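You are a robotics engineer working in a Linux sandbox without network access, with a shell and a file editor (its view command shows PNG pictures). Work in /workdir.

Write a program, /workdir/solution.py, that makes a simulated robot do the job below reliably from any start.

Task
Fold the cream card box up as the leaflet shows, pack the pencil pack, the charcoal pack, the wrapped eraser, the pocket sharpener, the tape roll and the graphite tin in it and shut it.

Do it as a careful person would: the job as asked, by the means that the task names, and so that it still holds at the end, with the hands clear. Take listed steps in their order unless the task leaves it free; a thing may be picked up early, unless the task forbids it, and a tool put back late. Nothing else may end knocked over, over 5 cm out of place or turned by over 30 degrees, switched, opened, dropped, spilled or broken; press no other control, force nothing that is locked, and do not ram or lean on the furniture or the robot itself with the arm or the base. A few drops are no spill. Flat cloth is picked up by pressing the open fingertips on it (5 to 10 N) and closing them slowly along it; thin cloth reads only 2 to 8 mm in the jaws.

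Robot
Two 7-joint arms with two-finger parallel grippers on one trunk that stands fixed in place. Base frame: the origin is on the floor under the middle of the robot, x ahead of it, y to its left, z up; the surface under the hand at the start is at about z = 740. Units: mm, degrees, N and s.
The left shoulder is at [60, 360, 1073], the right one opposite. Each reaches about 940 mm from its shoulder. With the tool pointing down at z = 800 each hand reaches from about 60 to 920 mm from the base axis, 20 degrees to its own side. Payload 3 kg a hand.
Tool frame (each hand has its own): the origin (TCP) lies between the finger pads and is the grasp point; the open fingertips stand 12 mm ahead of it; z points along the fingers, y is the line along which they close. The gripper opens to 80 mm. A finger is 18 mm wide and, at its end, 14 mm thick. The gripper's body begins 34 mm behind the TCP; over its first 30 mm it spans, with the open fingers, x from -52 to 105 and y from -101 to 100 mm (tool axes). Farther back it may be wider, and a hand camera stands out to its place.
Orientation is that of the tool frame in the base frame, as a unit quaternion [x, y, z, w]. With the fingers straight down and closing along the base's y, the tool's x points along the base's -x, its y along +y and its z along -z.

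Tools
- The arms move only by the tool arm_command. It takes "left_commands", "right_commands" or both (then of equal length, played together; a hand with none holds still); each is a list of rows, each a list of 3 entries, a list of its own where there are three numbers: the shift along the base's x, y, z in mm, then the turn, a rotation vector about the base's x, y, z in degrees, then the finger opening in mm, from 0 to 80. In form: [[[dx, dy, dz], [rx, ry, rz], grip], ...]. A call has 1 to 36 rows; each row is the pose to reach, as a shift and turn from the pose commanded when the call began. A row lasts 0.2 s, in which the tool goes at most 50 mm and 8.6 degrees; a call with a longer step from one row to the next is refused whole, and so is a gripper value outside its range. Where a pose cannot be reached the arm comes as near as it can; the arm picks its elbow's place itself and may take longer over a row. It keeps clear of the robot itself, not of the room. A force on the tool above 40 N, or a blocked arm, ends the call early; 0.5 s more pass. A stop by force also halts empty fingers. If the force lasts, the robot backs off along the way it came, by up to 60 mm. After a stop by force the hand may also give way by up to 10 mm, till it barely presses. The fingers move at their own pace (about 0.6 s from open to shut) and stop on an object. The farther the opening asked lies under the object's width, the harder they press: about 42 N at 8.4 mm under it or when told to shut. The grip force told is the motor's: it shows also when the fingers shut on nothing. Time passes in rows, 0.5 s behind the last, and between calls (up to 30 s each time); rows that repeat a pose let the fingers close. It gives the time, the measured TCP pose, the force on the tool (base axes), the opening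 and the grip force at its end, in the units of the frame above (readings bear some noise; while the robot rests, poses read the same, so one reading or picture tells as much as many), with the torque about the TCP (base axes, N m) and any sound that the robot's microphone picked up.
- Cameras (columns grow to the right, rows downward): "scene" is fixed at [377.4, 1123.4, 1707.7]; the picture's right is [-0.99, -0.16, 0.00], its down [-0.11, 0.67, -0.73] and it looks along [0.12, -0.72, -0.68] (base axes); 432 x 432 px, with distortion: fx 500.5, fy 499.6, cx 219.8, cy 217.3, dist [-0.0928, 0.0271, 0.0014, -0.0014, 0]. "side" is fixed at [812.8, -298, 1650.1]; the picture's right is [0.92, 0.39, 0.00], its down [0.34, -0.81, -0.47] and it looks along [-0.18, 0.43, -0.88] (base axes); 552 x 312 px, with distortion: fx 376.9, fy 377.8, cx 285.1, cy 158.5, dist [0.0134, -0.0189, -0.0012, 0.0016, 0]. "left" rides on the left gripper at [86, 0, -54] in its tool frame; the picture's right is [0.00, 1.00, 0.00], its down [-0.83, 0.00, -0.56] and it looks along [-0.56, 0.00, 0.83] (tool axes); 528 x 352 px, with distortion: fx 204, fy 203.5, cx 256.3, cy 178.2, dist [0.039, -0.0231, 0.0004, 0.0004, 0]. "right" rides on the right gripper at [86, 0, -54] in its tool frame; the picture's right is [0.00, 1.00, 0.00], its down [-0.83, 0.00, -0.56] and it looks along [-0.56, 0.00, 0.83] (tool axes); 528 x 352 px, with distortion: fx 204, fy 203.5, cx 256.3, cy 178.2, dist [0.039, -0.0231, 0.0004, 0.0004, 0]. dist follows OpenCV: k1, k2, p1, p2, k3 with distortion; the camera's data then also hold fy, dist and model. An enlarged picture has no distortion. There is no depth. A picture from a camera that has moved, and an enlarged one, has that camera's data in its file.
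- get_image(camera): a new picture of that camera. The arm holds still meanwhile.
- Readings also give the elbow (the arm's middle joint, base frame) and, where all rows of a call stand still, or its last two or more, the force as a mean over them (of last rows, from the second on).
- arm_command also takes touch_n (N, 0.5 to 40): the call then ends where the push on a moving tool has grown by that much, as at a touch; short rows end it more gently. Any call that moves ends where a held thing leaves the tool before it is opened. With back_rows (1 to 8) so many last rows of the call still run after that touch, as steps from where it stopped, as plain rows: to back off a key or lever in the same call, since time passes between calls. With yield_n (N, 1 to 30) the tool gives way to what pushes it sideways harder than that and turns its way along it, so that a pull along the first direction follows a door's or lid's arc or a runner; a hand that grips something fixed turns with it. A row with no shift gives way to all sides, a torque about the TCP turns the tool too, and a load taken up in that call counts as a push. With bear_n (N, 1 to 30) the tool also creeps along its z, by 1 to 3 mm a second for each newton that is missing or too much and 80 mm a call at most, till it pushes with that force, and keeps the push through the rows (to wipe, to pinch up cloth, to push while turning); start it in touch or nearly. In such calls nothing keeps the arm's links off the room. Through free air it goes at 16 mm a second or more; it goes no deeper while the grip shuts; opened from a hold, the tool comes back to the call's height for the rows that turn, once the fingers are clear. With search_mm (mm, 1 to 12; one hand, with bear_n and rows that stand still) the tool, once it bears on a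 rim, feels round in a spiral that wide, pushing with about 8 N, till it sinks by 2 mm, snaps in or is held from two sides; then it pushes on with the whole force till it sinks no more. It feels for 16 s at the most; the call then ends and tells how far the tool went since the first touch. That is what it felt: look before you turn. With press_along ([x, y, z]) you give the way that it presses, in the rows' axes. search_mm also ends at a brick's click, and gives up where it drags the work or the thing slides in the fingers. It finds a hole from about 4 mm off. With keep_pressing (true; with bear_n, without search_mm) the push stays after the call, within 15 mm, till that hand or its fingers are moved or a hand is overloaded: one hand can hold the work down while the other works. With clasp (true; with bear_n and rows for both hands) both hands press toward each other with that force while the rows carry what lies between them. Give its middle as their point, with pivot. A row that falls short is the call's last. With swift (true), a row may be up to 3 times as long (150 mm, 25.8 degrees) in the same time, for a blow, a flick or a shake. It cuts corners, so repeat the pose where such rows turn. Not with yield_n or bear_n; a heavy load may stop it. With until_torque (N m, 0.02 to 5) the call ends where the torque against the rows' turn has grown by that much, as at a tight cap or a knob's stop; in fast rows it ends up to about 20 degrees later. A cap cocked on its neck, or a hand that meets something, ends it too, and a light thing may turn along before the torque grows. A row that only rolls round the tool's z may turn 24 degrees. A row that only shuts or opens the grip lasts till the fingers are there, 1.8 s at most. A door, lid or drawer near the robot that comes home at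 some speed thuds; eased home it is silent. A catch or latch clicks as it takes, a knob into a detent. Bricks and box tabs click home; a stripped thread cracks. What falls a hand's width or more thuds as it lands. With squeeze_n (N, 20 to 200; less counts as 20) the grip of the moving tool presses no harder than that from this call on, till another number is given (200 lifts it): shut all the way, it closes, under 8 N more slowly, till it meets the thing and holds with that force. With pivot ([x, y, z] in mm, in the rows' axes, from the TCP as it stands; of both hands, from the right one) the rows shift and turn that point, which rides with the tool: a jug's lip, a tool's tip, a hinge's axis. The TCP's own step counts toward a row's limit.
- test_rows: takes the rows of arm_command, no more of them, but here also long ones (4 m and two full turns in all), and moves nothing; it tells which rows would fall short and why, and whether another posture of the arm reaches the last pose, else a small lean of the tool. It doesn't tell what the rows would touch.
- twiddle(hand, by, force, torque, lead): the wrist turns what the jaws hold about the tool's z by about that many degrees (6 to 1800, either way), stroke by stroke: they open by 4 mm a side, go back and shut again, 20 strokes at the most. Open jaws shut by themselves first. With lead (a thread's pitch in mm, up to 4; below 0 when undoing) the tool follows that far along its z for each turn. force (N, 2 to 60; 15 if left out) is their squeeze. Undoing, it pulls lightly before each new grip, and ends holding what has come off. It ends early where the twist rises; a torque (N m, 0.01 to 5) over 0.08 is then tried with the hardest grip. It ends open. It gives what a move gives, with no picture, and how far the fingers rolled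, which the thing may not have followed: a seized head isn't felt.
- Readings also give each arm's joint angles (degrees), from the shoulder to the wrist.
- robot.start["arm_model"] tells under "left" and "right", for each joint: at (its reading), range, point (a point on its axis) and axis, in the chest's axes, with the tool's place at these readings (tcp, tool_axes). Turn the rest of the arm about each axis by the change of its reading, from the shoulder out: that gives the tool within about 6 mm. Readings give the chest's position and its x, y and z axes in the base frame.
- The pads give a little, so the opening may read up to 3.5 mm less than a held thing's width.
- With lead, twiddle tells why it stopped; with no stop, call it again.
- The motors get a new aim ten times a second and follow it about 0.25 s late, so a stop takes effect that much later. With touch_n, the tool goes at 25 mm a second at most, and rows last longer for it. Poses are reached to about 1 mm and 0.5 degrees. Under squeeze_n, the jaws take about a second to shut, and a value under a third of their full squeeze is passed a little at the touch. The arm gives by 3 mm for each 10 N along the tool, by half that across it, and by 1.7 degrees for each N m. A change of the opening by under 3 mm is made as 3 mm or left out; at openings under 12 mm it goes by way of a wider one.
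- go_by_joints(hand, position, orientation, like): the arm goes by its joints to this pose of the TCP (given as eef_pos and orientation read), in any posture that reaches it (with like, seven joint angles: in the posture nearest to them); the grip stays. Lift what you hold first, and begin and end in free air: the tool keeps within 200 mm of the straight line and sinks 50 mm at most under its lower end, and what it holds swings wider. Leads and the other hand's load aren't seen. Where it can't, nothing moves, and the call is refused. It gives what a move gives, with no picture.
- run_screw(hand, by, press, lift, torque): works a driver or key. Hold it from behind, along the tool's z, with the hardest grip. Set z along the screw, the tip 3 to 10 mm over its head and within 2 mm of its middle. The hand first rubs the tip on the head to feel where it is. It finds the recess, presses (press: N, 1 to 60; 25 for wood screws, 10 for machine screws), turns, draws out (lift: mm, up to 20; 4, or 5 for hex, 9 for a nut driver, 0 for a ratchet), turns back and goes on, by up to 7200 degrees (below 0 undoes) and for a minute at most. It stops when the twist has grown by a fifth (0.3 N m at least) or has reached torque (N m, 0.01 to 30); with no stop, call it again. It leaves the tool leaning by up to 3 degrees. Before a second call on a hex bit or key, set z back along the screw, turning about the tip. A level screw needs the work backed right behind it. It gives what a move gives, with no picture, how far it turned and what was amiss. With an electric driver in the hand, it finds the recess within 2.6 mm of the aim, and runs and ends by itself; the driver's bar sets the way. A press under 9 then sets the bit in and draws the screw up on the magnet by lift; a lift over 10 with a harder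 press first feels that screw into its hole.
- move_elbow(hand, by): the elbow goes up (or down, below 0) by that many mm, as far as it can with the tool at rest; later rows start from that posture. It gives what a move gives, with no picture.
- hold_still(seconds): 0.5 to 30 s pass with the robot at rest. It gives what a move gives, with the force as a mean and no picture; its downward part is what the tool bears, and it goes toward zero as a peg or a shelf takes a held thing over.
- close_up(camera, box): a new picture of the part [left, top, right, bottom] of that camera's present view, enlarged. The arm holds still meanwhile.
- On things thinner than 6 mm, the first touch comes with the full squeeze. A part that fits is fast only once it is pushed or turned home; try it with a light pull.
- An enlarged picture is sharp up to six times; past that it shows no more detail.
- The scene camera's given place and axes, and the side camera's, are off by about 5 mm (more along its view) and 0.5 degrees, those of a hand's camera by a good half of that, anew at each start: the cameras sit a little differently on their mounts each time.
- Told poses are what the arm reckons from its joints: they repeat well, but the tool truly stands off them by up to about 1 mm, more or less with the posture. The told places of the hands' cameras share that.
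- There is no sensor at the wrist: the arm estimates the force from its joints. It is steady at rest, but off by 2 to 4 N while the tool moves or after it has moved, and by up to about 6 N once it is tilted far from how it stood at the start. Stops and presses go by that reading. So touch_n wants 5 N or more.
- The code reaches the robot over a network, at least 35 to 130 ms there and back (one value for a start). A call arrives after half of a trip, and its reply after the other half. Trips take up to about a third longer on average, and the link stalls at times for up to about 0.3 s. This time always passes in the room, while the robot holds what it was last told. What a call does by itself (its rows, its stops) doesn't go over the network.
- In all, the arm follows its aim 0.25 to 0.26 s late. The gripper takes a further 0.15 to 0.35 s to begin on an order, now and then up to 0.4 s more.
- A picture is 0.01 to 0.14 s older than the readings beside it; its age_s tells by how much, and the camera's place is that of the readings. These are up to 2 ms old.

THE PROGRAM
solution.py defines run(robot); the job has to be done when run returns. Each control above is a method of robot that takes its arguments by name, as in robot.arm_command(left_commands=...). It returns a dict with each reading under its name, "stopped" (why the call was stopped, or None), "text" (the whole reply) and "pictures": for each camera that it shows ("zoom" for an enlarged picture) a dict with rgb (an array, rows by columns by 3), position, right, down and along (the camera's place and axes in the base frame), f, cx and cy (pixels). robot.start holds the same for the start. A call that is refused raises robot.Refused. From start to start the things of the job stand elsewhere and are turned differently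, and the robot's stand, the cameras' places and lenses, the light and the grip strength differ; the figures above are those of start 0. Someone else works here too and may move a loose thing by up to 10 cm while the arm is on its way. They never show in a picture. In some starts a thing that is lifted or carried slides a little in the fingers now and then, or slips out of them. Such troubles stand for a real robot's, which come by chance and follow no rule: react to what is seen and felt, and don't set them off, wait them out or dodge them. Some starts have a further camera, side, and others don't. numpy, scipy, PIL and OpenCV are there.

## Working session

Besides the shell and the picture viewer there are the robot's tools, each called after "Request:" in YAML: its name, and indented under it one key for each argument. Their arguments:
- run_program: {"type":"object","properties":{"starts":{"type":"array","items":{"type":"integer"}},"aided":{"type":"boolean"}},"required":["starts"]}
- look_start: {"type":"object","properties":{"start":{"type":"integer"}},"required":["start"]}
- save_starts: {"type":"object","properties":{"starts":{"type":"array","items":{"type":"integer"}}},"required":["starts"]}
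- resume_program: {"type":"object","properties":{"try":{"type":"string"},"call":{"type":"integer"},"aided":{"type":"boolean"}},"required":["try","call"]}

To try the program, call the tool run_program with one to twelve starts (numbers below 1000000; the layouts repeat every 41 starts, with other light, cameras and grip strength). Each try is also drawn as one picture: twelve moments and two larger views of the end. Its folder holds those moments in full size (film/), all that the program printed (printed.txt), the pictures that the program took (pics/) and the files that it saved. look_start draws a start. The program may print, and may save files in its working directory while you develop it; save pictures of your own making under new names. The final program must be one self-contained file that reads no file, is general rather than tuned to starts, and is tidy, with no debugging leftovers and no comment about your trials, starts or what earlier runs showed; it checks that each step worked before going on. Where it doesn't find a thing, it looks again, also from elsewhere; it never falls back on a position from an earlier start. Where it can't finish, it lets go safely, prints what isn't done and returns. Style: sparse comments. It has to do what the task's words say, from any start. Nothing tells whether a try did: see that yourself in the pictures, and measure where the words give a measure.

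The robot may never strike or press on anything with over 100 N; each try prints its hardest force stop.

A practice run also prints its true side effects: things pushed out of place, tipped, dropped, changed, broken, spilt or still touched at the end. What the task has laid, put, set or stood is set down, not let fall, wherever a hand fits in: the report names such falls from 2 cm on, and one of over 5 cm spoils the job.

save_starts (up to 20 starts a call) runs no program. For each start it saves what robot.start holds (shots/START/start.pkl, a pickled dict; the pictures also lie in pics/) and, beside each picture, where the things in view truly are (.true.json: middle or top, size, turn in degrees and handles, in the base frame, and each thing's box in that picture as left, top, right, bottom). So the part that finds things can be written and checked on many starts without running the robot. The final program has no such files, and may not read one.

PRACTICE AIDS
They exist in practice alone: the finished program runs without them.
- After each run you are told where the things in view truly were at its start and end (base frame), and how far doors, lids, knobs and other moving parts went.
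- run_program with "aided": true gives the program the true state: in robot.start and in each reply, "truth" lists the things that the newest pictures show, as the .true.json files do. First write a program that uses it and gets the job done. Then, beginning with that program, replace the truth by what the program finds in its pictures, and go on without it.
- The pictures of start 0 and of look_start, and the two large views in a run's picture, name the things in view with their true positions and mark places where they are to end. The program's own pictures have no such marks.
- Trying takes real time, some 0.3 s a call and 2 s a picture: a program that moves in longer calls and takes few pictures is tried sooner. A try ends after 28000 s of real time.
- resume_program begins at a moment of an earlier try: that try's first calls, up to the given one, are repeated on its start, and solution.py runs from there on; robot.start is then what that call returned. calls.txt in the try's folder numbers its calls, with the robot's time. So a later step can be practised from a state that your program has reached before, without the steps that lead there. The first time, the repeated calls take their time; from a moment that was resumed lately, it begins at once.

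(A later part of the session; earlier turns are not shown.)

```bash
cd /workdir && cat prog/b_see.py prog/c_find.py
```

```text
# ---------------------------------------------------------------- seeing

def finger_points(side, opening):
    inner = side * opening / 2
    return np.vstack([corners((-9, 9), (inner, inner + side * 14.3), (0, -19)),
                      corners((-10.5, 10.5), (inner + side, inner + side * 25.5), (-35, -46))])


class View:
    """One picture; trim corrects the camera's told place and axes."""

    def __init__(self, picture, hand=None, trim=np.zeros(6)):
        self.hand = hand
        self.rgb = cv2.GaussianBlur(np.asarray(picture['rgb'], np.float32), (0, 0), .7) + 5
        self.warmth = np.log(self.rgb[..., 0] / self.rgb[..., 2])
        self.tint = np.log(self.rgb[..., :2] / self.rgb[..., 1:])
        self.told = vec(*picture['position']), np.array([picture[k] for k in ('right', 'down', 'along')])
        self.focal = vec(picture['f'], picture.get('fy', picture['f']))
        self.centre = vec(picture['cx'], picture['cy'])
        self.dist = list(picture.get('dist', [0] * 5))
        self.set_trim(trim)
        self.free = np.zeros(self.warmth.shape, np.uint8)
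        self.free[5:-26, 5:-5] = 1

    def hide(self, points):
        """Leave out what lies behind the hull of these points."""
        points = points[(points - self.origin) @ self.axes[2] > 5]
        if len(points):
            hull = cv2.convexHull(np.round(self.project(points)).astype(np.int32))
            cv2.fillConvexPoly(self.free, hull, 0)
            cv2.polylines(self.free, [hull], True, 0, 9)

    def set_trim(self, trim):
        self.origin = self.told[0] + trim[:3] @ self.told[1]
        self.axes = turn(trim[3:]) @ self.told[1]

    def project(self, points):
        q = (points - self.origin) @ self.axes.T
        depth = np.maximum(q[..., 2], 1)
        x, y = q[..., 0] / depth, q[..., 1] / depth
        k1, k2, p1, p2, k3 = self.dist
        r = np.minimum(x * x + y * y, 2.6)
        lens = np.stack([x * k + 2 * p1 * x * y + p2 * (r + 2 * x * x),
                         y * k + 2 * p2 * x * y + p1 * (r + 2 * y * y)], -1)
        return np.clip(lens * self.focal + self.centre, -3000, 3000)

    def on_level(self, uv, z):
        ray = np.append((uv - self.centre) / self.focal, 1) @ self.axes
        return self.origin + ray * (z - self.origin[2]) / ray[2]

    def sees(self, uv):
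        return sample(self.free, uv, cv2.INTER_NEAREST) > 0


def sample(image, uv, method=cv2.INTER_LINEAR):
    grid = uv.astype(np.float32).reshape(-1, uv.shape[-2] if uv.ndim > 2 else 1, 2)
    return cv2.remap(image, grid, None, method).reshape(uv.shape[:-1] + image.shape[2:])


class Edges:
    """Rim points where a pale face of the box borders on the warmer table or on a cut edge."""

    def __init__(self, box, view, anywhere=False):
        r, t = box.frames()
        eye = np.einsum('kji,kj->ki', r, view.origin - t)
        self.panel = RIM_PANEL
        self.flat = np.c_[RIM[:, :2], np.where(eye[RIM_PANEL, 2] > MID, CARD, 0)]
        points = self.points(box)
        outward = np.einsum('nij,nj->ni', r[RIM_PANEL, :, :2], RIM[:, 2:])
        uv = view.project(points)
        run = view.project(points + np.cross(r[RIM_PANEL, :, 2], outward)) - uv
        normal = run[:, ::-1] * (1, -1) / (norm(run)[:, None] + 1e-9)
        normal *= np.sign(((view.project(points + outward) - uv) * normal).sum(1))[:, None]
        ray = points - view.origin
        pixel = norm(ray) / view.focal[0]
        step = normal @ view.axes[:2] * pixel[:, None]

        def gap_to_card(rays):
            gaps = np.full(len(rays), np.inf)
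            for k, panel in enumerate(PANELS.values()):
                d = rays @ r[k]
                s = (MID - eye[k, 2]) / np.where(d[:, 2] == 0, 1e-9, d[:, 2])
                hit = panel.holds(eye[k, :2] + s[:, None] * d[:, :2]) & (s > 0) & (RIM_PANEL != k)
                gaps[hit] = np.minimum(gaps, (s - 1) * norm(rays))[hit]
            return gaps

        behind = gap_to_card(ray + 3 * step)
        cut_shows = -(outward * ray).sum(1) / norm(ray) * CARD > .7 * pixel
        keep = (gap_to_card(ray - step) > -3) & (norm(run) * pixel > .35)
        keep &= np.isinf(behind) | (cut_shows & (behind > 12) & (gap_to_card(ray + .5 * step) > 12))
        if not anywhere:
            keep &= view.sees(uv)
        self.view, self.panel, self.flat = view, RIM_PANEL[keep], self.flat[keep]
        self.uv, self.normal, self.outward = uv[keep], normal[keep], outward[keep]

    def points(self, box):
        r, t = box.frames()
        return np.einsum('nij,nj->ni', r[self.panel], self.flat) + t[self.panel]

    def search(self, reach):
        """Offset in pixels and strength of the best rise in warmth near each point."""
        if not len(self.uv):
            return np.zeros(0), np.zeros(0)
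        s = np.arange(-reach - 1.5, reach + 1.6, .5)
        line = self.uv[:, None] + s[:, None] * self.normal[:, None]
        aside = self.normal[:, None, ::-1] * (1.5, -1.5)
        profile = sum(sample(self.view.warmth, line + k * aside) for k in (-1, 0, 1)) / 3
        seen = self.view.sees(line)
        rise, s = (profile[:, 4:] - profile[:, :-4]) * (seen[:, 4:] & seen[:, :-4]), s[2:-2]
        best = 1 + np.argmax((np.tanh(rise / .25) * (1 - .4 * (s / reach) ** 2))[:, 1:-1], 1)
        a, b, c = (rise[np.arange(len(best)), best + k] for k in (-1, 0, 1))
        peak = (b >= a) & (b >= c)
        return s[best] + .25 * (c - a) / np.maximum(2 * b - a - c, 1e-6) * peak, b * peak


def support(box, views, names=NAMES, reach=2):
    """How many edge points of these panels the pictures bear out, and how many are in view."""
    found = total = 0
    for view in views:
        edges = Edges(box, view)
        offset, strength = edges.search(reach)
        mine = np.isin(edges.panel, [NAMES.index(n) for n in names])
        found += (np.clip(strength / .04 - .5, 0, 1) * np.clip(2 - 2 * abs(offset) / reach, 0, 1))[mine].sum()
        total += mine.sum()
    return found, total


def refine(box, views, loose=None, trims=None, reaches=(7, 4, 2.5, 2, 2)):
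    """Fit the box's place, the loose folds {name: spread} and the camera trims to the edges."""
    loose, trims = loose or {}, trims or {}
    start = np.r_[box.place, [box.folds.get(n, 0) for n in loose], np.zeros(6 * len(trims))]
    spread = np.r_[20, 20, 5, list(loose.values()), [2, 2, 3, .25, .25, .25] * len(trims)]
    first = 3 + len(loose)

    def state(x):
        for i, hand in enumerate(trims):
            trims[hand] = x[first + 6 * i:first + 6 * i + 6]
        for view in views:
            if view.hand in trims:
                view.set_trim(trims[view.hand])
        return box.at(x[:3]).folded(dict(zip(loose, x[3:first])))

    def across(sets, x):
        now = state(x)
        return np.concatenate([((e.view.project(e.points(now)) - e.uv) * e.normal).sum(1) for e in sets])

    x = np.r_[start[:first], *trims.values()]
    for reach in reaches:
        now = state(x)
        sets = [Edges(now, view) for view in views]
        offset, strength = np.hstack([e.search(reach) for e in sets])
        slope = np.stack([across(sets, x + .05 * d) / .05 for d in np.eye(len(x))], 1)
        change = np.zeros(len(x))
        for scale in (reach, reach / 2, reach / 4):
            weight = np.clip(strength / .08 - .3, 0, 1) / (1 + ((offset - slope @ change) / scale) ** 2) ** 2
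            change = np.linalg.solve(slope.T * weight @ slope + np.diag(spread ** -2.),
                                     slope.T * weight @ offset + (start - x) / spread ** 2)
        x = x + change
    return state(x)


def merit(box, views, reach=2):
    found, total = support(box, views, reach=reach)
    return found - .25 * total


def borne_out(box, views, share=.33):
    found, total = support(box, views)
    return found > max(25, share * total)


def fit(box, views, names=()):
    """Refine the box; the named folds may be far from what is supposed."""
    def settled(guess):
        loose = {name: 8 if name in names else 1.5 for name in NAMES if name in names or guess.folds.get(name)}
        return refine(guess, views, loose)

    best = settled(box)
    for name in names:
        if name == 'back wall':
            tries = [{name: a, 'lid': b - a} for a in range(0, 91, 15) for b in range(a - 3, a + 100, 5)]
        elif name == 'lid' and 'back wall' in names:
            continue
        else:
            tries = [{name: a} for a in range(-60 if 'ear' in name else 0, 121, 6)]
        tries.sort(key=lambda folds: -merit(best.folded(folds), views, 4))
        far = [folds for folds in tries[:3] if max(abs(a - best.folds[n]) for n, a in folds.items()) > 7]
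        rivals = [settled(Box(place, {**best.folds, **folds})) for folds in far for place in (best.place, box.place)]
        best = max([best] + rivals, key=lambda b: merit(b, views) + 5 * (b is best))
    return best


def search_box(box, views, reach, turns, loose=None):
    """Look for the box within reach of its supposed place and at these further turns."""
    steps = np.arange(-reach, reach + 1, 12.)
    shifts = corners(steps, steps, [0])
    score = np.zeros((len(turns), len(shifts)))
    for view in views:
        edges = Edges(box, view, anywhere=True)
        every = len(edges.uv) // 70 + 1
        points, outward = edges.points(box)[::every] - box.origin, edges.outward[::every]
        warmth = cv2.GaussianBlur(view.warmth, (0, 0), 1.5)
        warmth[view.free == 0] = -9
        warmth[warmth == 0] = 1e-6
        for i, a in enumerate(turns):
            pale, warm = (sample(warmth, view.project((points + k * outward) @ rz(a).T + box.origin + shifts[:, None]),
                                 cv2.INTER_NEAREST) for k in (-9, 9))
            seen = (np.minimum(pale, warm) > -5) & (pale * warm != 0)
            score[i] += (np.clip(warm - pale, -.2, .2) * seen).sum(1)
    found = []
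    for _ in range(4):
        i, j = np.unravel_index(score.argmax(), score.shape)
        found.append(refine(box.at(box.place + vec(*shifts[j, :2], turns[i])), views, loose, reaches=(10, 7, 4, 2.5, 2, 2)))
        score[np.ix_(abs(wrap(turns - turns[i])) < 10, norm(shifts - shifts[j]) < 30)] = -np.inf
    return max(found, key=lambda b: merit(b, views))


# ---------------------------------------------------------------- the goods and the table

class Good:
    """A thing to pack. colour rates red/green, green/blue and brightness (logs, against the wood's): over 1 fits."""

    def __init__(self, name, size, spot, grip, colour):
        self.name, self.size, self.spot, self.grip, self.colour = name, vec(*size), vec(*spot), grip, colour
        self.round, self.width = size[0] == size[1], size[0] if grip else size[1]
        if self.round:
            outline = [(cos(a), sin(a)) for a in range(0, 360, 20)]
        else:
            outline = [(1, 1), (-1, 1), (-1, -1), (1, -1)]
        self.shape = np.array([(x / 2, y / 2, z) for x, y in outline for z in (0, 1)]) * self.size

    def points(self, place):
        """Its corners at a place (x, y, z of its underside, turn)."""
        return self.shape @ rz(place[3]).T + place[:3]

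    def apart(self, place, points):
        """How far points lie outside its outline, seen from above."""
        local = ((points[..., :3] - place[:3]) @ rz(place[3]))[..., :2]
        return norm(local) - self.size[0] / 2 if self.round else (abs(local) - self.size[:2] / 2).max(-1)


GOODS = [
    Good('pencil pack', (135, 28, 17), (0, 41, 0), 0,
         lambda r, g, v: -g / .45 * (r < -.05) * (v < -.2)),
    Good('charcoal pack', (100, 26, 17), (0, 41, 17), 0,
         lambda r, g, v: -v / .38 * (abs(g + .32) < .19) * (abs(r + .15) < .2)),
    Good('wrapped eraser', (46, 24, 16), (-38, -39.5, 0), 90,
         lambda r, g, v: (g + r / 2) / .3 * (abs(r - .37) < .27) * (v > -.8)),
    Good('pocket sharpener', (40, 28, 20), (38, -37.5, 0), 90,
         lambda r, g, v: (r - g / 2) / .4),
    Good('tape roll', (44, 44, 18), (-38, 0, 0), 90,
         lambda r, g, v: (g - 2 * r) / .2 * (r > -.3) * (g > .05)),
    Good('graphite tin', (40, 40, 19), (38, 2, 0), 90,
         lambda r, g, v: -r / .32 * (g > -.2)),
]


def wood_tint(view):
    low, high = np.percentile(view.warmth[view.free > 0], (60, 85))
    return np.median(view.tint[(view.warmth > low) & (view.warmth < high)], 0)


def outline_match(view, good, place, hull):
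    model = cv2.convexHull(view.project(good.points(place)).astype(np.float32))
    shared = cv2.intersectConvexConvex(model, hull)[0]
    return shared / (cv2.contourArea(model) + cv2.contourArea(hull) - shared)


def blobs(good, view, wood):
    """Convex outlines of the patches that have the thing's colour."""
    value = np.log(view.rgb.sum(-1))
    colours = np.dstack([view.tint - wood, value - np.median(value)])
    strength = good.colour(*np.moveaxis(colours, -1, 0)) * view.free
    for level in (1, 1.35, 1.8, 2.5, 3.5):
        mask = cv2.morphologyEx((strength > level).astype(np.uint8), cv2.MORPH_CLOSE, np.ones((3, 3), np.uint8))
        for blob in cv2.findContours(mask, cv2.RETR_EXTERNAL, cv2.CHAIN_APPROX_SIMPLE)[0]:
            if cv2.contourArea(blob) > 50:
                inside = cv2.fillConvexPoly(mask * 0, cv2.convexHull(blob), 1) > 0
                if good.colour(*np.median(colours[inside], 0)) > 1:
                    yield cv2.convexHull(np.float32(blob + corners((-.5, .5), (-.5, .5), [0])[:, :2]).reshape(-1, 2))


def find_good(good, view, wood, floor):
    """The places at which this picture shows the thing, as (match, place), best first."""
    found = []
    for hull in blobs(good, view, wood):
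        middle = view.on_level(vec(*cv2.minAreaRect(hull)[0]), TABLE + 12)
        pixel = (middle - view.origin) @ view.axes[2] / view.focal[0]
        if not (0 < pixel < 3.5 and .3 < cv2.contourArea(hull) * pixel ** 2 / good.size[:2].prod() < 5):
            continue
        z = floor(middle)

        def miss(x):
            return -outline_match(view, good, vec(x[0], x[1], z, x[2]), hull)

        x = min((vec(*middle[:2], a) for a in range(0, 180, 15)), key=miss)
        best = minimize(miss, x, method='Nelder-Mead',
                        options={'initial_simplex': x + 4 * np.eye(4, 3), 'xatol': .2, 'fatol': .002})
        place = vec(*best.x[:2], z, best.x[2])
        whole = view.sees(view.project(good.points(place))).all()
        found.append((-best.fun - .25 * (not whole), place))
    return sorted(found, key=lambda f: -f[0])


class Surround:
    """Where the tray, the table's near edge and tall things such as the leaflet and the wall are."""
    CELL, BORDER = 5., vec(46, 29)
    XS, YS = np.arange(150, 1200, CELL), np.arange(-800, 900, CELL)

    def __init__(self, views, scene, woods, box, places):
        self.tray = Box((0, 0, places[0][3]))
        goods = self.tray.local(np.vstack([good.points(place) for good, place in zip(GOODS, places)]))
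        low, high = goods.min(0), goods.max(0)
        self.tray = self.tray.at((*self.tray.world((low + high) / 2)[:2], places[0][3]))
        self.half = (high - low)[:2] / 2 + self.BORDER

        grid = corners(self.XS, self.YS, [TABLE]).reshape(len(self.XS), -1, 3)
        own = np.zeros(grid.shape[:2], np.uint8)
        cv2.fillConvexPoly(own, cv2.convexHull(self.cells(box.rim()).astype(np.int32)), 1)
        bare = (cv2.dilate(own, np.ones((5, 5), np.uint8)) == 0) & (self.off_tray(grid) > 10)

        uv = scene.project(grid)
        yellow, seen = sample(scene.tint[..., 1], uv), scene.sees(uv) & bare & (abs(self.YS - 100) < 500)
        wood = np.median(yellow[seen & (norm(grid - box.origin - (50, 0, 0)) < 230)])
        table = np.clip(1 + (yellow - wood) / .2, 0, 1)
        rise = ((table[3:] - table[:-3]) * (seen[3:] & seen[:-3])).sum(1) / (seen[3:].sum(1) + 30)
        self.edge = self.XS[np.argmax(rise * (self.XS[:-3] > 185) * (self.XS[:-3] < box.place[0] - 70))] + 12
        self.wall = min(-530, self.tray.world(corners(*np.outer(self.half, (-1, 1)), [0]))[:, 1].min() - 100)

        warmth = np.full(own.shape, -np.inf)
        for view in views:
            uv = view.project(grid)
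            warmth = np.maximum(warmth, np.where(view.sees(uv) & bare,
                                                 sample(view.warmth, uv) - woods[view.hand].sum(), -np.inf))
        tall = np.isfinite(warmth) & (warmth < -.36) & (grid[..., 0] > self.edge + 40)
        tall = cv2.morphologyEx(tall.astype(np.uint8), cv2.MORPH_OPEN, np.ones((5, 5), np.uint8))
        self.room = np.minimum(cv2.distanceTransform(1 - tall, cv2.DIST_L2, 5), 100) * self.CELL

    def cells(self, points):
        return (points[..., 1::-1] - (self.YS[0], self.XS[0])) / self.CELL

    def off_tray(self, points, inset=0):
        beyond = abs(self.tray.local(points)[..., :2]) - self.half + inset
        return norm(np.maximum(beyond, 0)) + np.minimum(beyond.max(-1), 0)

    def off_tall(self, points):
        """The leaflet leans away from the robot, so high points have more room."""
        below = points - np.outer(points[:, 2] - TABLE, (.3, 0, 0))
        return sample(self.room, np.clip(self.cells(below), 0, (len(self.YS) - 1, len(self.XS) - 1))) - self.CELL

    def clearance(self, points):
        height = points[:, 2] - TABLE
        return min(self.off_tall(points).min(), np.maximum(self.off_tray(points), height - 12).min(),
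                   np.maximum(self.off_tray(points, self.BORDER), height - 26).min())
```

```bash
cd /workdir && cat prog/d_arm.py dev.py build.py lg.sh tr.sh
```

```text
# ---------------------------------------------------------------- the arms

BALL = np.vstack([corners(*[(-.62, .62)] * 3), 1.07 * np.eye(3), -1.07 * np.eye(3)])


class Arm:
    """Kinematics of one arm, to choose postures in which a path can be run."""

    def __init__(self, start, hand):
        model, chest = start['arm_model'][hand], np.array(start['chest axes'])
        self.outward = 1 if hand == 'left' else -1
        self.points = np.array(model['point'] + [model['tcp']]) @ chest + start['chest position']
        self.axes = np.array(model['axis']) @ chest
        self.axes /= norm(self.axes)[:, None]
        self.cross = np.array([np.cross(np.eye(3), a) for a in self.axes])
        self.tool = (np.array(model['tool_axes']) @ chest).T
        self.zero = vec(*model['at'])
        self.low, self.high = np.array(model['range'], float).T
        self.low[[3, 5]], self.high[3] = (30, 0), 170

    def forward(self, q):
        t = np.radians(q - self.zero)[:, None, None]
        steps = np.eye(3) + np.sin(t) * self.cross + (1 - np.cos(t)) * (self.cross @ self.cross)
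        r, points, axes = np.eye(3), [self.points[0]], []
        for i in range(7):
            axes.append(r @ self.axes[i])
            r = r @ steps[i]
            points.append(points[-1] + r @ (self.points[i + 1] - self.points[i]))
        return np.array(points), np.array(axes), r @ self.tool

    def follow(self, q, position, rotation, free=1):
        """The joints after going to a pose with the least motion, as rows do; None if out of reach."""
        for _ in range(50):
            points, axes, r = self.forward(q)
            error = np.r_[position - points[7], 300 * cv2.Rodrigues(rotation @ r.T)[0].ravel()]
            if norm(error) < 3:
                return q
            jacobian = np.c_[np.cross(axes, points[7] - points[:7]), 300 * axes].T * free
            q = q + np.degrees(jacobian.T @ np.linalg.solve(jacobian @ jacobian.T + 100 * np.eye(6),
                                                            error * min(1, 80 / norm(error))))
        return None

    def posture(self, position, rotation, swivel):
        x, y = (position - self.points[0])[:2]
        q = vec(-np.degrees(np.arctan2(self.outward * y, x)) - .7 * swivel, 30, swivel, 110, 0, 45, 0)
        _, axes, r = self.forward(q)
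        twist = r.T @ rotation
        q[6] = np.degrees(np.arctan2(twist[1, 0] - twist[0, 1], twist[0, 0] + twist[1, 1])) * np.sign(axes[6] @ r[:, 2])
        q = self.follow(q, position, rotation, vec(1, 1, 0, 1, 1, 1, 1))
        if q is not None:
            middle = (self.low[6] + self.high[6]) / 2
            q[6] = middle + wrap(q[6] - middle)
        return q

    def room(self, q):
        """Degrees left to the joints' limits and to where the elbow would swing round over the shoulder."""
        return min(np.minimum(q - self.low, self.high - q).min(), q[1] + 40 - abs(q[2]) / 2)

    def balls(self, q, gripper=False):
        """Spheres (x, y, z, radius) round the forearm and the wrist."""
        points, axes, r = self.forward(q)
        wrist, flange, z, side = points[5], points[6], r[:, 2], -self.outward * axes[5]
        ahead = axes[4] * np.sign(axes[4] @ (points[4] - points[3]))
        rods = [(wrist - 10 * side, wrist + 80 * side, 50), (wrist + 85 * side, wrist + 60 * side - 190 * ahead, 38),
                (wrist - 200 * ahead, wrist - 390 * ahead, 62), (flange - 150 * z, flange - 20 * z, 72),
                (wrist, flange - 107 * z, 48)]
        if gripper:
            tcp, x, y = points[7], r[:, 0], r[:, 1]
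            rods += [(tcp - d * z - 82 * y, tcp - d * z + 82 * y, 24) for d in (58, 90)]
            rods += [(tcp - 60 * z + 90 * x, tcp - 65 * z - 35 * x, 24), (tcp - 5 * z - 40 * y, tcp - 5 * z + 40 * y, 18)]
        u = np.linspace(0, 1, 6)[:, None]
        return np.vstack([np.c_[a + (b - a) * u, np.full(6, radius)] for a, b, radius in rods])


def gap(a, b):
    return (norm(a[:, None, :3] - b[None, :, :3]) - a[:, None, 3] - b[None, :, 3]).min()


def hand_points(box, pose):
    """Outermost points of the fingers, the gripper's body and its camera, in the base frame."""
    points = np.vstack([finger_points(-1, pose[2]), finger_points(1, pose[2]),
                        corners((-21, 21), (-102, 0, 102), (-52, -122)), corners((-52,), (-17, 17), (-57,)),
                        corners((87,), (-17, 17), (-46,)), corners((107,), (-17, 17), (-69,))])
    return box.world(points @ pose[1].T + pose[0])


def above(box, pose):
    """The pose raised till the whole hand is well over the box."""
    return shifted(pose, z=max(0, box.top() + 70 - hand_points(box, pose)[:, 2].min()))


class Way:
    """One hand's path with a posture for it; room is the least margin of joints (degrees) and links."""

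    def __init__(self, arm, box, path, swivel, wall):
        self.path, self.room, self.balls = path, -99, []
        self.start = done = above(box, path[0])
        self.joints = q = arm.posture(*box.tcp(self.start), swivel)
        room = 99
        for i, pose in enumerate([self.start] + path):
            if i in (0, len(path)) or norm(pose[0] - done[0]) / 20 + norm(pose[1] - done[1]).max() * 4 > 1:
                q = None if q is None else arm.follow(q, *box.tcp(pose))
                if q is None:
                    return
                room, balls, done = min(room, arm.room(q)), arm.balls(q), pose
            self.balls.append(balls)
        balls = np.vstack(self.balls)
        _, side, height = (balls[:, :3] - balls[:, 3:]).min(0)
        self.room = min(room, (height - TABLE) / 2, (side - wall) / 3)
        self.merit = min(self.room, 14) - .03 * abs(swivel - 15)


def plan(arms, box, surround, choices, fixed=None):
    """Choose one of each hand's paths and a posture for it. Returns (margin, {hand: Way})."""
    ways = {hand: [] for hand in choices}
    for hand, paths in choices.items():
        for index, path in enumerate(paths):
            clear = surround.clearance(np.vstack([hand_points(box, pose) for pose in path]))
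            for swivel in (0, 15, 30, 45, 60) if clear > 0 else ():
                way = Way(arms[hand], box, path, swivel, surround.wall)
                if way.room > 0:
                    way.room = min(way.room, clear)
                    way.merit += min(clear, 16) - 4 * index / len(paths)
                    ways[hand].append(way)
    best = -np.inf, -99, {}
    for pair in itertools.product(*ways.values()):
        margin, merit = min(w.room for w in pair), sum(w.merit for w in pair)
        a, b = pair[0].balls, [fixed] if fixed is not None else pair[-1].balls
        if a is not b:
            moments = {(id(p), id(q)): (p, q) for i in range(max(len(a), len(b)))
                       for p, q in [(a[min(i, len(a) - 1)], b[min(i, len(b) - 1)])]}
            apart = min(gap(p, q) for p, q in moments.values())
            margin, merit = min(margin, (apart - 4) / 2), merit + min(apart, 32) / 3
        merit += 3 * min(margin, 6)
        if merit > best[0]:
            best = merit, margin, dict(zip(ways, pair))
    return best[1:]


class Rig:
    """The robot, commanded by hand poses in the frame of the box."""

    def __init__(self, robot):
        self.robot, self.last, self.clicks = robot, robot.start, 0
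        self.arms = {hand: Arm(robot.start, hand) for hand in HANDS}
        self.trims = {hand: np.zeros(6) for hand in HANDS}
        self.box = Box((0, 0, 0))
        self.aim = {hand: (*self.tcp(hand), 80) for hand in HANDS}

    def tcp(self, hand):
        return vec(*self.last[hand + '_eef_pos']), Rotation.from_quat(self.last[hand + '_orientation']).as_matrix()

    def joints(self, hand):
        return vec(*self.last[hand + '_joint angles'])

    def width(self, hand):
        return self.last[hand + '_grip_width']

    def force(self, hand):
        return vec(*(self.last.get(hand + '_mean force') or self.last[hand + '_wrist_force'])) @ self.box.axes

    def tip(self, hand):
        """Where the fingertips are."""
        position, r = self.tcp(hand)
        return self.box.local(position + r @ TIP)

    def pose(self, hand):
        """The pose that the hand has been told."""
        position, r, opening = self.aim[hand]
        return self.box.local(position + r @ TIP), self.box.axes.T @ r, opening

    def resync(self, hands=HANDS):
        for hand in hands:
            self.aim[hand] = (*self.tcp(hand), self.aim[hand][2])

    def rows(self, paths, speed, spin):
        now, rows = {hand: self.pose(hand) for hand in paths}, {hand: [] for hand in paths}
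        for i in range(max(map(len, paths.values()))):
            goal = {hand: path[min(i, len(path) - 1)] for hand, path in paths.items()}
            need = max(max(norm(goal[hand][0] - p) / speed, norm(rotvec(goal[hand][1] @ r.T)) / spin)
                       for hand, (p, r, _) in now.items())
            count = max(1, int(np.ceil(need - 1e-6)))
            for hand in paths:
                rows[hand] += [between(now[hand], goal[hand], (k + 1) / count) for k in range(count)]
            now = goal
        return rows

    def move(self, paths, speed=35, spin=8, wait=0, may_stop=False, **options):
        """Run {hand: pose or list of poses} at speed mm and spin degrees a row; False if stopped."""
        rows = self.rows({h: p if isinstance(p, list) else [p] for h, p in paths.items()}, speed, spin)
        rows = {hand: path + path[-1:] * wait for hand, path in rows.items()}
        for i in range(0, len(next(iter(rows.values()))), 36):
            commands = {}
            for hand, path in rows.items():
                p0, r0, _ = self.aim[hand]
                aims = [(*self.box.tcp(pose), pose[2]) for pose in path[i:i + 36]]
                commands[hand + '_commands'] = [[(p - p0).tolist(), rotvec(r @ r0.T).tolist(), float(g)] for p, r, g in aims]
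                self.aim[hand] = aims[-1]
            self.command(self.robot.arm_command, **commands, **options)
            stop = self.last['stopped']
            if stop:
                held = {hand: self.pose(hand) for hand in HANDS}
                self.resync()
                if may_stop or 'touch_n' in options:
                    return False
                if 'left the tool' not in stop:
                    raise Trouble(f'a move was stopped ({stop})')
                # Card that springs about in the fingers ends a call, too.
                done = i + int(re.search(r'row (\d+)|$', stop)[1] or 1)
                rest = {hand: path[done:] or path[-1:] for hand, path in rows.items()}
                return self.move({**held, **rest}, speed, spin, may_stop=done >= len(rows[hand]), **options)
            if 'out of reach' in self.last['text']:
                self.resync(rows)
                raise Trouble('a pose was out of reach')
        return True

    def command(self, tool_call, **arguments):
        try:
            self.last = tool_call(**arguments)
        except self.robot.Refused as refusal:
            self.resync()
            raise Trouble(f'a move was refused ({refusal})')
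        self.clicks += self.last['text'].count('click')

    def grip(self, openings, wait=3, **options):
        self.move({hand: opened(self.pose(hand), g) for hand, g in openings.items()}, wait=wait, **options)

    def swing(self, hand, pose, like):
        """Go through free air by the joints."""
        position, r = self.box.tcp(pose)
        self.command(self.robot.go_by_joints, hand=hand, position=position.tolist(), like=like.tolist(),
                     orientation=Rotation.from_matrix(r).as_quat().tolist())
        self.resync(HANDS if self.last['stopped'] else [hand])
        if self.last['stopped']:
            raise Trouble(f"a move was stopped ({self.last['stopped']})")

    def view(self, hand):
        view = View(self.robot.get_image(camera=hand)['pictures'][hand], hand, self.trims[hand])
        for gripper, side in itertools.product(HANDS, SIDE):
            position, r = self.tcp(gripper)
            view.hide((finger_points(side, self.width(gripper)) + TIP) @ r.T + position)
        for ball in self.arms[OTHER[hand]].balls(self.joints(OTHER[hand]), gripper=True):
            view.hide(ball[:3] + ball[3] * BALL)
        return view




# ================================================================ development harness
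import pickle, base64, json, time, zlib, traceback
np.set_printoptions(precision=1, suppress=True, linewidth=220)
LOG = open('log.txt', 'w')
REP = open('replies.txt', 'w')
SHORT = {'right side': 'Rs', 'left side': 'Ls', 'right front ear': 'RF', 'left front ear': 'LF', 'right back ear': 'RB',
         'left back ear': 'LB', 'front wall': 'fw', 'wall top': 'wt', 'inner wall': 'iw', 'back wall': 'bw', 'lid': 'lid',
         'left lid wing': 'Lw', 'right lid wing': 'Rw', 'lid flap': 'flap', 'left wing': 'Lw', 'right wing': 'Rw', 'flap': 'flap',
         'left tab': 'Lt', 'right tab': 'Rt'}
DEV = dict(n=0, T={}, fresh=[], views=[], states={}, t=0, job=None, t0=time.time())


def log(*a):
    print(f"{DEV['n']:3d} {DEV['t']:5.0f}", *a, file=LOG, flush=True)


def note(r):
    print(json.dumps({'n': DEV['n'], **{k: v for k, v in r.items() if k not in ('pictures', 'arm_model')}}, default=str), file=REP, flush=True)
    DEV['t'] = r.get('time_s', DEV['t'])
    DEV['fresh'] = r.get('truth') or []
    DEV['T'].update({t['name']: t for t in DEV['fresh']})


class Proxy:
    def __init__(self, robot):
        self._r, self.start, self.Refused = robot, dict(robot.start), robot.Refused
        note(robot.start)

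    def __getattr__(self, name):
        def call(**k):
            r = getattr(self._r, name)(**k)
            DEV['n'] += 1
            note(r)
            extra = [l for l in r['text'].split('\n') if l and not l.startswith(('time_s', 'left_', 'right_', 'chest', 'left joints', 'right joints', 'stops so far'))]
            if extra and name != 'get_image':
                log('   >>', name, ' | '.join(extra)[:300])
            DEV['picture'] = r.get('pictures')
            return r
        return call


def true_good(good, place):
    t = DEV['T'].get(good.name)
    return '' if not t else f"err {place[:3] - vec(*t['centre'][:2], t['foot_top_z'][0])} {wrap(place[3] - t['yaw'], 180):.0f} tilt {t['tilt']}"


def truth(box=None):
    box, t = box or DEV['job'].box, DEV['T'].get('cream card box')
    if not t:
        return ''
    c = box.local(vec(*t['centre']))
    return (f"box{c[:2]}{wrap(t['yaw'] - box.place[2]):.1f}/{t['tilt']} "
            + ' '.join(f"{k}={v:.0f}" for k, v in sorted((SHORT[x['name'][15:]], x['now']) for x in DEV['fresh'] if abs(x.get('now', 0)) > 1)))


def st(tag=''):
    j = DEV['job']
    log(f"{tag:9s} L{j.tip('left')}{j.force('left')}{j.width('left'):.0f} R{j.tip('right')}{j.force('right')}{j.width('right'):.0f}", truth())


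def belief(b=None):
    b = b or DEV['job'].box
    return f"{b.place} " + ' '.join(f'{k}={v:.0f}' for k, v in sorted((SHORT[k], v) for k, v in b.folds.items() if abs(v) > .3))


_view = Rig.view


def _dev_view(self, hand):
    v = _view(self, hand)
    position, r = self.tcp(hand)
    p = dict(DEV['picture'][hand])
    p['rgb'] = cv2.imencode('.png', p['rgb'])[1].tobytes() if KEEP else None
    DEV['views'].append(dict(n=DEV['n'], picture=p, hand=hand, tip=position + r @ TIP, rotation=r, opening=self.width(hand),
                             trim=self.trims[hand].copy(), place=self.box.place, folds=dict(self.box.folds), truth=dict(DEV['T']),
                             tcp={h: self.tcp(h) for h in HANDS}))
    return v


Rig.view = _dev_view


def checkpoint(job, index):
    DEV['states'][DEV['n']] = zlib.compress(pickle.dumps((index, DEV['n'], DEV['T'], {k: freeze(v) for k, v in job.__dict__.items() if k != 'robot'})))
    pickle.dump(DEV['states'], open('states.pkl', 'wb'))
    pickle.dump(DEV['views'], open('views.pkl', 'wb'))


def freeze(v):
    if isinstance(v, Good):
        return ('GOOD', v.name)
    if type(v).__module__ == Box.__module__ and hasattr(v, '__dict__'):
        return ('OBJ', type(v).__name__, freeze(v.__dict__))
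    if type(v) is dict:
        return {freeze(k): freeze(x) for k, x in v.items() if k not in ('pictures', 'arm_model')}
    if type(v) is list:
        return [freeze(x) for x in v]
    return v


def thaw(v):
    if type(v) is tuple and len(v) == 2 and isinstance(v[0], str) and v[0] == 'GOOD':
        return next(g for g in GOODS if g.name == v[1])
    if type(v) is tuple and len(v) == 3 and isinstance(v[0], str) and v[0] == 'OBJ':
        o = object.__new__(globals()[v[1]])
        o.__dict__.update(thaw(v[2]))
        return o
    if type(v) is dict:
        return {thaw(k): thaw(x) for k, x in v.items()}
    if type(v) is list:
        return [thaw(x) for x in v]
    return v


def run(robot):
    robot, first = Proxy(robot), 0
    if STATE:
        first, DEV['n'], DEV['T'], state = pickle.loads(zlib.decompress(base64.b64decode(STATE)))
        job = object.__new__(Job)
        job.__dict__.update(dict(unsure=set(), loaded=False, attempt=0, clicks=2 * (first > 7)), **{'robot': robot})
        job.__dict__.update(thaw(state))
        job.surround.__dict__.setdefault('wall', -530)
        first = FIRST or first
        if AT:
            DEV['n'], DEV['job'], job.last = AT, job, robot.start
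            job.aim = {h: (*job.tcp(h), min(80, job.width(h))) for h in HANDS}
            exec(SETUP)
    else:
        job = Job(robot)
    DEV['job'] = job
    try:
        for index, (what, step) in enumerate(job.steps()):
            if index < first or index >= LAST:
                continue
            checkpoint(job, index)
            log('=====', index, what, f"(real {time.time() - DEV['t0']:.0f} cpu {time.process_time():.0f})")
            job.persist(step)
        checkpoint(job, index + 1)
        log('===== END', belief(), '|', truth(), f"(real {time.time() - DEV['t0']:.0f})")
    except Trouble as trouble:
        log('GAVE UP', trouble)
        print('not done:', what, trouble)
    except Exception:
        log(traceback.format_exc())
        print('CRASH', traceback.format_exc()[-300:])
    pickle.dump(DEV['views'], open('views.pkl', 'wb'))
"""build.py final | dev [last=N] [run=061_start3 call=57] [keep=1]"""
import sys,glob,pickle,base64,re
a=dict(x.split('=',1) for x in sys.argv[2:])
src=''.join(open(f).read() for f in sorted(glob.glob('/workdir/prog/[a-z]_*.py'))).rstrip()+'\n'
if sys.argv[1]=='final':
    src=''.join(l for l in src.splitlines(True) if not l.rstrip().endswith('#D'))
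else:
    st=''
    if 'run' in a:
        d=sorted(glob.glob(f"/workdir/runs/{a['run']}*"))[0]; S=pickle.load(open(d+'/states.pkl','rb'))
        st=base64.b64encode(S[int(a['call'])]).decode()
    src+=f"\n\nSTATE={st!r}\nLAST={a.get('last',99)}\nKEEP={a.get('keep',0)}\nFIRST={a.get('first',0)}\nAT={a.get('at',0)}\nSETUP={a.get('setup','')!r}\n"+open('/workdir/dev.py').read()
open('/workdir/solution.py','w').write(src)
compile(src,'solution.py','exec'); print(len(src.splitlines()),'lines')
#!/bin/sh
# lg.sh run from to : log of steps from..to, with folds that are done left out
awk -v a=$2 -v b=$3 '/=====/{s=$4; if(s=="END")s=99} s>=a&&s<=b' runs/$1*/log.txt | grep -v '   go \[' | sed -E "$( [ $2 -ge 7 ] && echo 's/ (LB|LF|Ls|RB|RF|Rs)=[0-9-]+//g;' ) $( [ $2 -ge 8 ] && echo 's/ (fw|iw|wt|Lt|Rt)=[0-9-]+//g;' ) s/\. / /g; s/\.\]/]/g; s/ +/ /g; s/\[ /[/g; s/ \]/]/g" | cut -c1-${4:-200}
#!/bin/sh
# tr.sh 066 : troubles of each start of a run
for d in runs/$1_start*; do echo "--- ${d#runs/}"; awk '/=====/{step=$4} /TROUBLE|passed its limit|blocked|shove|not taken|GAVE|Traceback|thud|left the tool/{ if ($0 !~ /left the tool/ || (step>7 && step<14)) print step": "$0}' $d/log.txt | sed -E 's/ +/ /g' | grep -v "TROUBLE a move was stopped" | cut -c1-${2:-130}; done
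```

```bash
cd /workdir && ./lg.sh 066_start47 3 4 230; echo; awk '/=====/{s=$4} s==14' runs/066_start47/log.txt | head -30 | cut -c1-260
```

```text
 77 152 ===== 3 fold the left back ear (real 251 cpu 28)
 77 152 settle 75.0 [520 200 -15]
 77 152 routes [(23, 18), (23, 18), (23, 18)] now 25
 77 152 stage 30 [35 31 15 105 -11 45 76]
 83 169 look [525.4 217.3 -111] LB=-35 LF=-35 Ls=93 RB=-34 RF=-35 Rs=92 [331.6 597] | box[0.6 1.9]0.0/0 Ls=93 RB=-35 RF=-34 Rs=92
 87 179 slid L[-184.4 302.7 299.9][-1.1 -0.5 -0.3]60 R[102 -0.5 27.9][-1.3 -1.1 -0.6]3 box[0.7 1.2]0.0/0 Ls=93 RB=-35 RF=-34 Rs=90
 91 182 look [519.9 202 -14.9] LB=-36 LF=-35 Ls=93 RB=-34 RF=-34 Rs=89 [378.7 595] | box[1.4 -0.7]-0.1/0 Ls=93 RB=-35 RF=-34 Rs=90
 91 182 stage 6 [3 -8 0 162 -0 26 108] [33 21 15 122 -9 38 68]
 96 193 look [521.3 201.3 -14.7] LB=-36 LF=-35 Ls=94 RB=-35 RF=-33 Rs=90 [247.3 422] | box[-0.2 -0.3]-0.3/0 LB=-36 LF=-34 Ls=93
101 201 press L[-126.2 113.6 130.2][-1 -0.4 0.7]40 R[-34.1 -148.8 1.7][-2.8 -2.2 20.5]79 box[-0.2 -0.3]-0.3/0 LB=-36 LF=-34 Ls=93 RF=-34
102 201 look [519.6 203.8 -15.3] LB=-37 LF=-35 Ls=94 RB=-35 RF=-33 Rs=90 [110.4 154] | box[2.1 -2.4]0.3/0 LB=-36 LF=-34 Ls=93 RF=-34
107 215 ear L[-80.1 32.6 27.4][1.3 -1.3 -0.6]2 R[-34.1 -148.5 1.7][-2.6 -1.4 20.2]80 box[0.5 0.9]-0.3/0 LB=152 LF=-34 Ls=88 RF=-34
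112 221 look [521 201.7 -14.9] LB=5 LF=-34 Ls=89 RB=-35 RF=-31 Rs=91 [363.3 620] [3.3 21] | box[0.2 -0.7]-0.1/0 LB=87 LF=-34 Ls=89
112 221 !! TROUBLE the left back ear stands at 5 degrees
112 221 L[-54.9 74.3 129.5][-1.3 0.4 -1.2]31 R[-34 -152.6 130.4][-0.4 -0.7 -1.6]80 box[0.2 -0.7]-0.1/0 LB=87 LF=-34 Ls=89
120 232 over [519.3 201.4 -14.9] LB=87 LF=-34 Ls=90 RB=-35 RF=-33 Rs=89 [784.3 1270] | box[1.8 0]-0.1/0 LF=-34 Ls=89 RF=-34 Rs=90
120 232 ===== 4 fold the right back ear (real 370 cpu 40)
120 232 stage 12 [-46 45 60 110 -49 55 -97] [27 26 15 114 -10 41 63]
125 248 look [520.2 201.2 -14.7] LB=86 LF=-34 Ls=90 RB=-35 RF=-33 Rs=89 [252.5 392] | box[0.8 0]-0.3/0 RB=-35 RF=-34 Rs=90
131 257 press L[123.1 113 130.1][-0.4 -1 0.2]40 R[35.7 -148.8 1.8][-2 -0.3 20.9]79 box[0.6 1]-0.3/0 LF=-34 RB=-35 RF=-34 Rs=90
132 257 look [520 202 -14.7] LB=86 LF=-34 Ls=89 RB=-35 RF=-33 Rs=89 [125.7 183] | box[1 0.3]-0.3/0 LF=-34 RB=-35 RF=-34 Rs=90
137 271 ear L[76.2 37.8 27.5][-13.2 12.5 2.8]2 R[38.5 -150.9 1.6][4.9 -1.9 20.5]78 box[0.8 0]1.7/0 LB=87 RB=147 RF=-34 Rs=92
142 278 look [520.2 202.6 -13.4] LB=86 LF=-34 Ls=90 RB=86 RF=-33 Rs=91 [232 352] [20.9 29] | box[-0 -0.6]0.4/0 LB=87 RB=84 RF=-34 Rs=92

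347   650 ===== 14 raise the lid (real 983 cpu 75)
347   650   stage 16 [  35.   34.   15.  101.  -11.   47. -111.] [-41.  35.  15. 100.  25.  79.  38.]
347   650   go ['left', 'right'] 25
352   659   look [518.9 207.4 -14. ] LB=88 LF=2 Ls=90 RB=87 RF=86 Rs=91 fw=85 iw=100 wt=80 [203. 368.] | box[ 0.4 -1.3]0.0/0 LF=90 Ls=90 RF=90 Rs=90 fw=90 iw=99 wt=80
360   682 lid up    L[ -0.1  44.8 210.6][-1.9  1.4  2.2]0 R[ -0.  -72.6  25.3][-0.7 -0.5 -2.8]10 box[0.9 0.9]0.0/0 LF=90 Ls=89 RB=84 RF=90 Rs=90 fw=90 iw=100 wt=80
365   690   look [520.7 209.1 -14. ] LB=87 LF=2 Ls=89 RB=87 RF=86 Rs=92 bw=4 fw=84 iw=100 lid=18 wt=80 [296.1 519. ] [18.8 28. ] [ 3.8 16. ] | box[-0.4 -1.3]0.0/0 LF=90 Ls=89 RF=90 Rs=90 flap=1 fw=90 iw=99 wt=80
365   690 !! TROUBLE the back wall stands at 4 degrees
365   690           L[ -2.  332.3 223. ][-2.   2.9  2.4]0 R[ -1.6 -75.3 216.6][-0.4  0.3 -1.1]31 box[-0.4 -1.3]0.0/0 LF=90 Ls=89 RF=90 Rs=90 flap=1 fw=90 iw=99 wt=80
365   690   go ['right', 'left'] 25
369   704   go ['left', 'right'] 25
373   708   over [518.2 209.3 -14.3] LB=87 LF=2 Ls=91 RB=87 RF=86 Rs=90 bw=4 fw=87 iw=100 lid=18 wt=80 [ 564.8 1100. ] | box[ 2.  -0.8]0.3/0 LF=90 Ls=89 RF=90 flap=1 fw=90 iw=99 wt=80
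373   708   stage 16 [  35.   33.   15.  100.  -11.   48. -110.] [-41.  34.  15.  99.  25.  80.  38.]
373   708   go ['left', 'right'] 25
378   731   look [519.6 209.1 -14.2] LB=87 LF=2 Ls=90 RB=87 RF=86 Rs=90 bw=3 fw=85 iw=100 lid=19 wt=80 [195.3 386. ] | box[ 0.7 -1. ]0.2/0 LF=90 Ls=89 RF=90 Rs=90 flap=1 fw=90 iw=99 wt=80
386   755 lid up    L[ -0.2  44.6 210.7][-2.4  2.2  0.9]0 R[ -0.6 -73.5  24.8][ 1.5 -0.5 -0.3]10 box[1.4 0.2]0.2/0 LF=90 Ls=89 RB=84 RF=90 Rs=90 fw=90 iw=100 wt=80
391   764   look [522.1 209.9 -14.1] LB=87 LF=2 Ls=88 RB=87 RF=86 Rs=93 bw=4 fw=84 iw=100 lid=19 wt=80 [291.8 517. ] [17. 28.] [ 2.6 16. ] | box[-0.9 -1.2]0.1/0 LF=90 Ls=89 RF=90 Rs=90 flap=1 fw=90 iw=99 wt=80
391   764 !! TROUBLE the back wall stands at 4 degrees
391   764           L[ -1.5 332.9 222.9][-2.6  1.8  2.4]0 R[ -3.1 -74.8 217.2][ 0.2  0.8 -0.1]29 box[-0.9 -1.2]0.1/0 LF=90 Ls=89 RF=90 Rs=90 flap=1 fw=90 iw=99 wt=80
391   764   go ['right', 'left'] 25
395   772   go ['left', 'right'] 25
399   778   over [519.4 210.  -14.4] LB=86 LF=2 Ls=91 RB=87 RF=85 Rs=90 bw=4 fw=84 iw=100 lid=19 wt=79 [ 544.3 1105. ] | box[ 1.8 -0.5]0.4/0 LF=90 Ls=89 RF=90 flap=1 fw=90 iw=99 wt=80
399   778   stage 16 [  35.   33.   15.  100.  -11.   49. -111.] [-41.  34.  15.  98.  25.  81.  38.]
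399   778   go ['left', 'right'] 25
404   802   look [521.1 210.1 -14.3] LB=86 LF=2 Ls=90 RB=87 RF=85 Rs=92 bw=3 fw=84 iw=100 lid=20 wt=79 [214.7 407. ] | box[ 0.1 -1.1]0.3/0 LF=90 Ls=89 RF=90 Rs=90 flap=1 fw=90 iw=99 wt=80
412   826 lid up    L[ -0.4  44.2 209.9][-2.2  0.3  1.3]0 R[  1.  -73.4  25.2][ 0.2 -0.6  0.2]10 box[-0.1 -0.1]0.3/0 LF=90 Ls=89 RB=84 RF=90 Rs=90 fw=90 iw=101 wt=80
417   834   look [522.4 211.1 -14. ] LB=85 LF=2 Ls=88 RB=87 RF=85 Rs=92 bw=4 fw=84 iw=100 lid=19 wt=79 [294.1 516. ] [15. 27.] [ 5. 16.] | box[-1.3 -0.5]-0.0/0 LF=90 Ls=89 RF=90 Rs=90 flap=1 fw=90 iw=99 wt=80
417   834 !! TROUBLE the back wall stands at 4 degrees
417   834           L[  0.2 332.9 222.7][-2.5 -0.2  0.5]0 R[ -0.9 -74.8 216.4][ 0.5 -0.7  0.4]31 box[-1.3 -0.5]-0.0/0 LF=90 Ls=89 RF=90 Rs=90 flap=1 fw=90 iw=99 wt=80
417   834   go ['right', 'left'] 25
421   843   go ['left', 'right'] 25
```

```bash
cd /workdir && for d in runs/063_start* runs/066_start*; do echo -n "${d#runs/} "; grep -m1 'lid up' $d/log.txt | sed -E 's/ +/ /g; s/(LF|RF|fw|iw|wt|Lt|Rt)=[0-9-]+ ?//g' | cut -c1-200; done; ls runs/066_start47/pics | tail -60 | tr '\n' ' '
```

```text
063_start10 335 601 lid up L[ -0.4 44.7 210.4][-0.1 2.6 -0.7]0 R[ 0.7 -73.2 24.4][ 0.3 -3.2 -0.5]9 box[0.3 0.9]-0.4/0 Rs=90 flap=2 lid=12 
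063_start16 379 683 lid up L[ -1. 44.8 210.4][-3.3 -0. 0.2]0 R[ -0.7 -73.6 24.7][-1.5 0.1 1.7]9 box[ 0.7 -0.4]0.3/0 Ls=90 flap=2 lid=12 
063_start19 063_start24 431 771 lid up L[ -0.8 44.5 210.4][2.7 0.2 0.2]0 R[ -0.4 -73.8 24.9][3.2 1.8 1.7]9 box[-0.9 -0.4]-0.2/0 Rs=90 flap=2 lid=12 
063_start35 346 622 lid up L[ 0. 44.8 210.9][2.6 2.6 1.9]0 R[ -0.7 -74. 25.4][ 0.4 -1.4 0.7]9 box[-1.5 0.7]-0.0/0 Rs=90 flap=2 lid=12 
063_start8 380 684 lid up L[ -0.2 44.6 210.6][ 1.1 4.3 -1.8]0 R[ 0.7 -73.7 24.5][ 0.9 -2.3 0.5]10 box[-0.5 -0.1]0.2/0 Rs=90 flap=2 lid=12 
066_start42 355 642 lid up L[ -0.1 44.6 210.3][ 1.5 -2. 3.2]0 R[ 0.1 -73.2 25.3][ 1.2 1. -0.3]10 box[-1. 0.3]-0.1/0 Rs=90 flap=2 lid=35 
066_start44 344 605 lid up L[ 0.2 44.4 209.9][-0.6 1.8 0.3]0 R[ -0.1 -74. 25.1][-0. -0.5 0.7]9 box[ 0.2 -0.8]0.2/0 Rs=90 flap=2 lid=12 
066_start45 358 647 lid up L[ -0.7 44.8 211.2][ 0.6 -2.3 0.7]0 R[ -0.2 -73.6 25.2][-0.9 -1.2 -1.3]10 box[-1.2 1.4]0.1/0 Rs=90 flap=2 lid=12 
066_start47 360 682 lid up L[ -0.1 44.8 210.6][-1.9 1.4 2.2]0 R[ -0. -72.6 25.3][-0.7 -0.5 -2.8]10 box[0.9 0.9]0.0/0 Ls=89 RB=84 Rs=90 
066_start48 335 610 lid up L[ 0.1 44.6 210.5][2.6 0.5 1.8]0 R[ -0.3 -74.1 25.6][-2. -2.5 -0.9]10 box[-0.4 -0.6]0.1/0 Ls=90 flap=2 lid=12 
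066_start50 449 815 lid up L[ -0.1 45.1 209.7][-2.3 2.8 3.6]0 R[ -0.2 -73.3 24.8][-0.8 -1.5 1.9]9 box[0.5 0.6]0.1/0 Ls=89 flap=2 lid=12 
066_start52 405 731 lid up L[ -0.3 44.6 210.4][-0.9 3.8 -0.1]0 R[ -0. -73.6 25.6][-2.1 -2.5 0. ]9 box[-0.2 -0.1]-0.1/0 Ls=89 flap=2 lid=12 
066_start54 378 647 lid up L[ -0.3 45. 210.3][0.4 3.8 0.5]0 R[ -0.4 -74. 25.3][ 2.2 -1.3 1.1]10 box[-0.1 -0.4]-0.1/0 Ls=90 flap=2 lid=12 
066_start55 346 612 lid up L[ -0. 45.2 210.7][-1.3 -0.6 -2.7]0 R[ -0.3 -73.2 24.7][-1.4 -3. -0.3]9 box[-0.3 0.3]-0.3/0 Rs=90 flap=2 lid=12 
066_start56 363 665 lid up L[ -0.7 44.4 210.5][1.3 3. 0.2]0 R[ -0.1 -73.8 24.5][ 0.3 -0.5 -0.7]10 box[-0.4 -0. ]-0.5/0 Rs=90 flap=2 lid=12 
390_right.json 390_right.png 391_right.json 391_right.png 396_left.json 396_left.png 397_right.json 397_right.png 410_left.json 410_left.png 411_right.json 411_right.png 414_left.json 414_left.png 415_right.json 415_right.png 418_left.json 418_left.png 419_right.json 419_right.png 424_left.json 424_left.png 425_right.json 425_right.png 437_left.json 437_left.png 438_right.json 438_right.png 442_left.json 442_left.png 443_right.json 443_right.png 446_left.json 446_left.png 447_right.json 447_right.png 451_left.json 451_left.png 452_right.json 452_right.png 465_left.json 465_left.png 466_right.json 466_right.png 469_left.json 469_left.png 470_right.json 470_right.png 473_left.json 473_left.png 474_right.json 474_right.png 479_left.json 479_left.png 480_right.json 480_right.png 492_left.json 492_left.png 493_right.json 493_right.png 
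```

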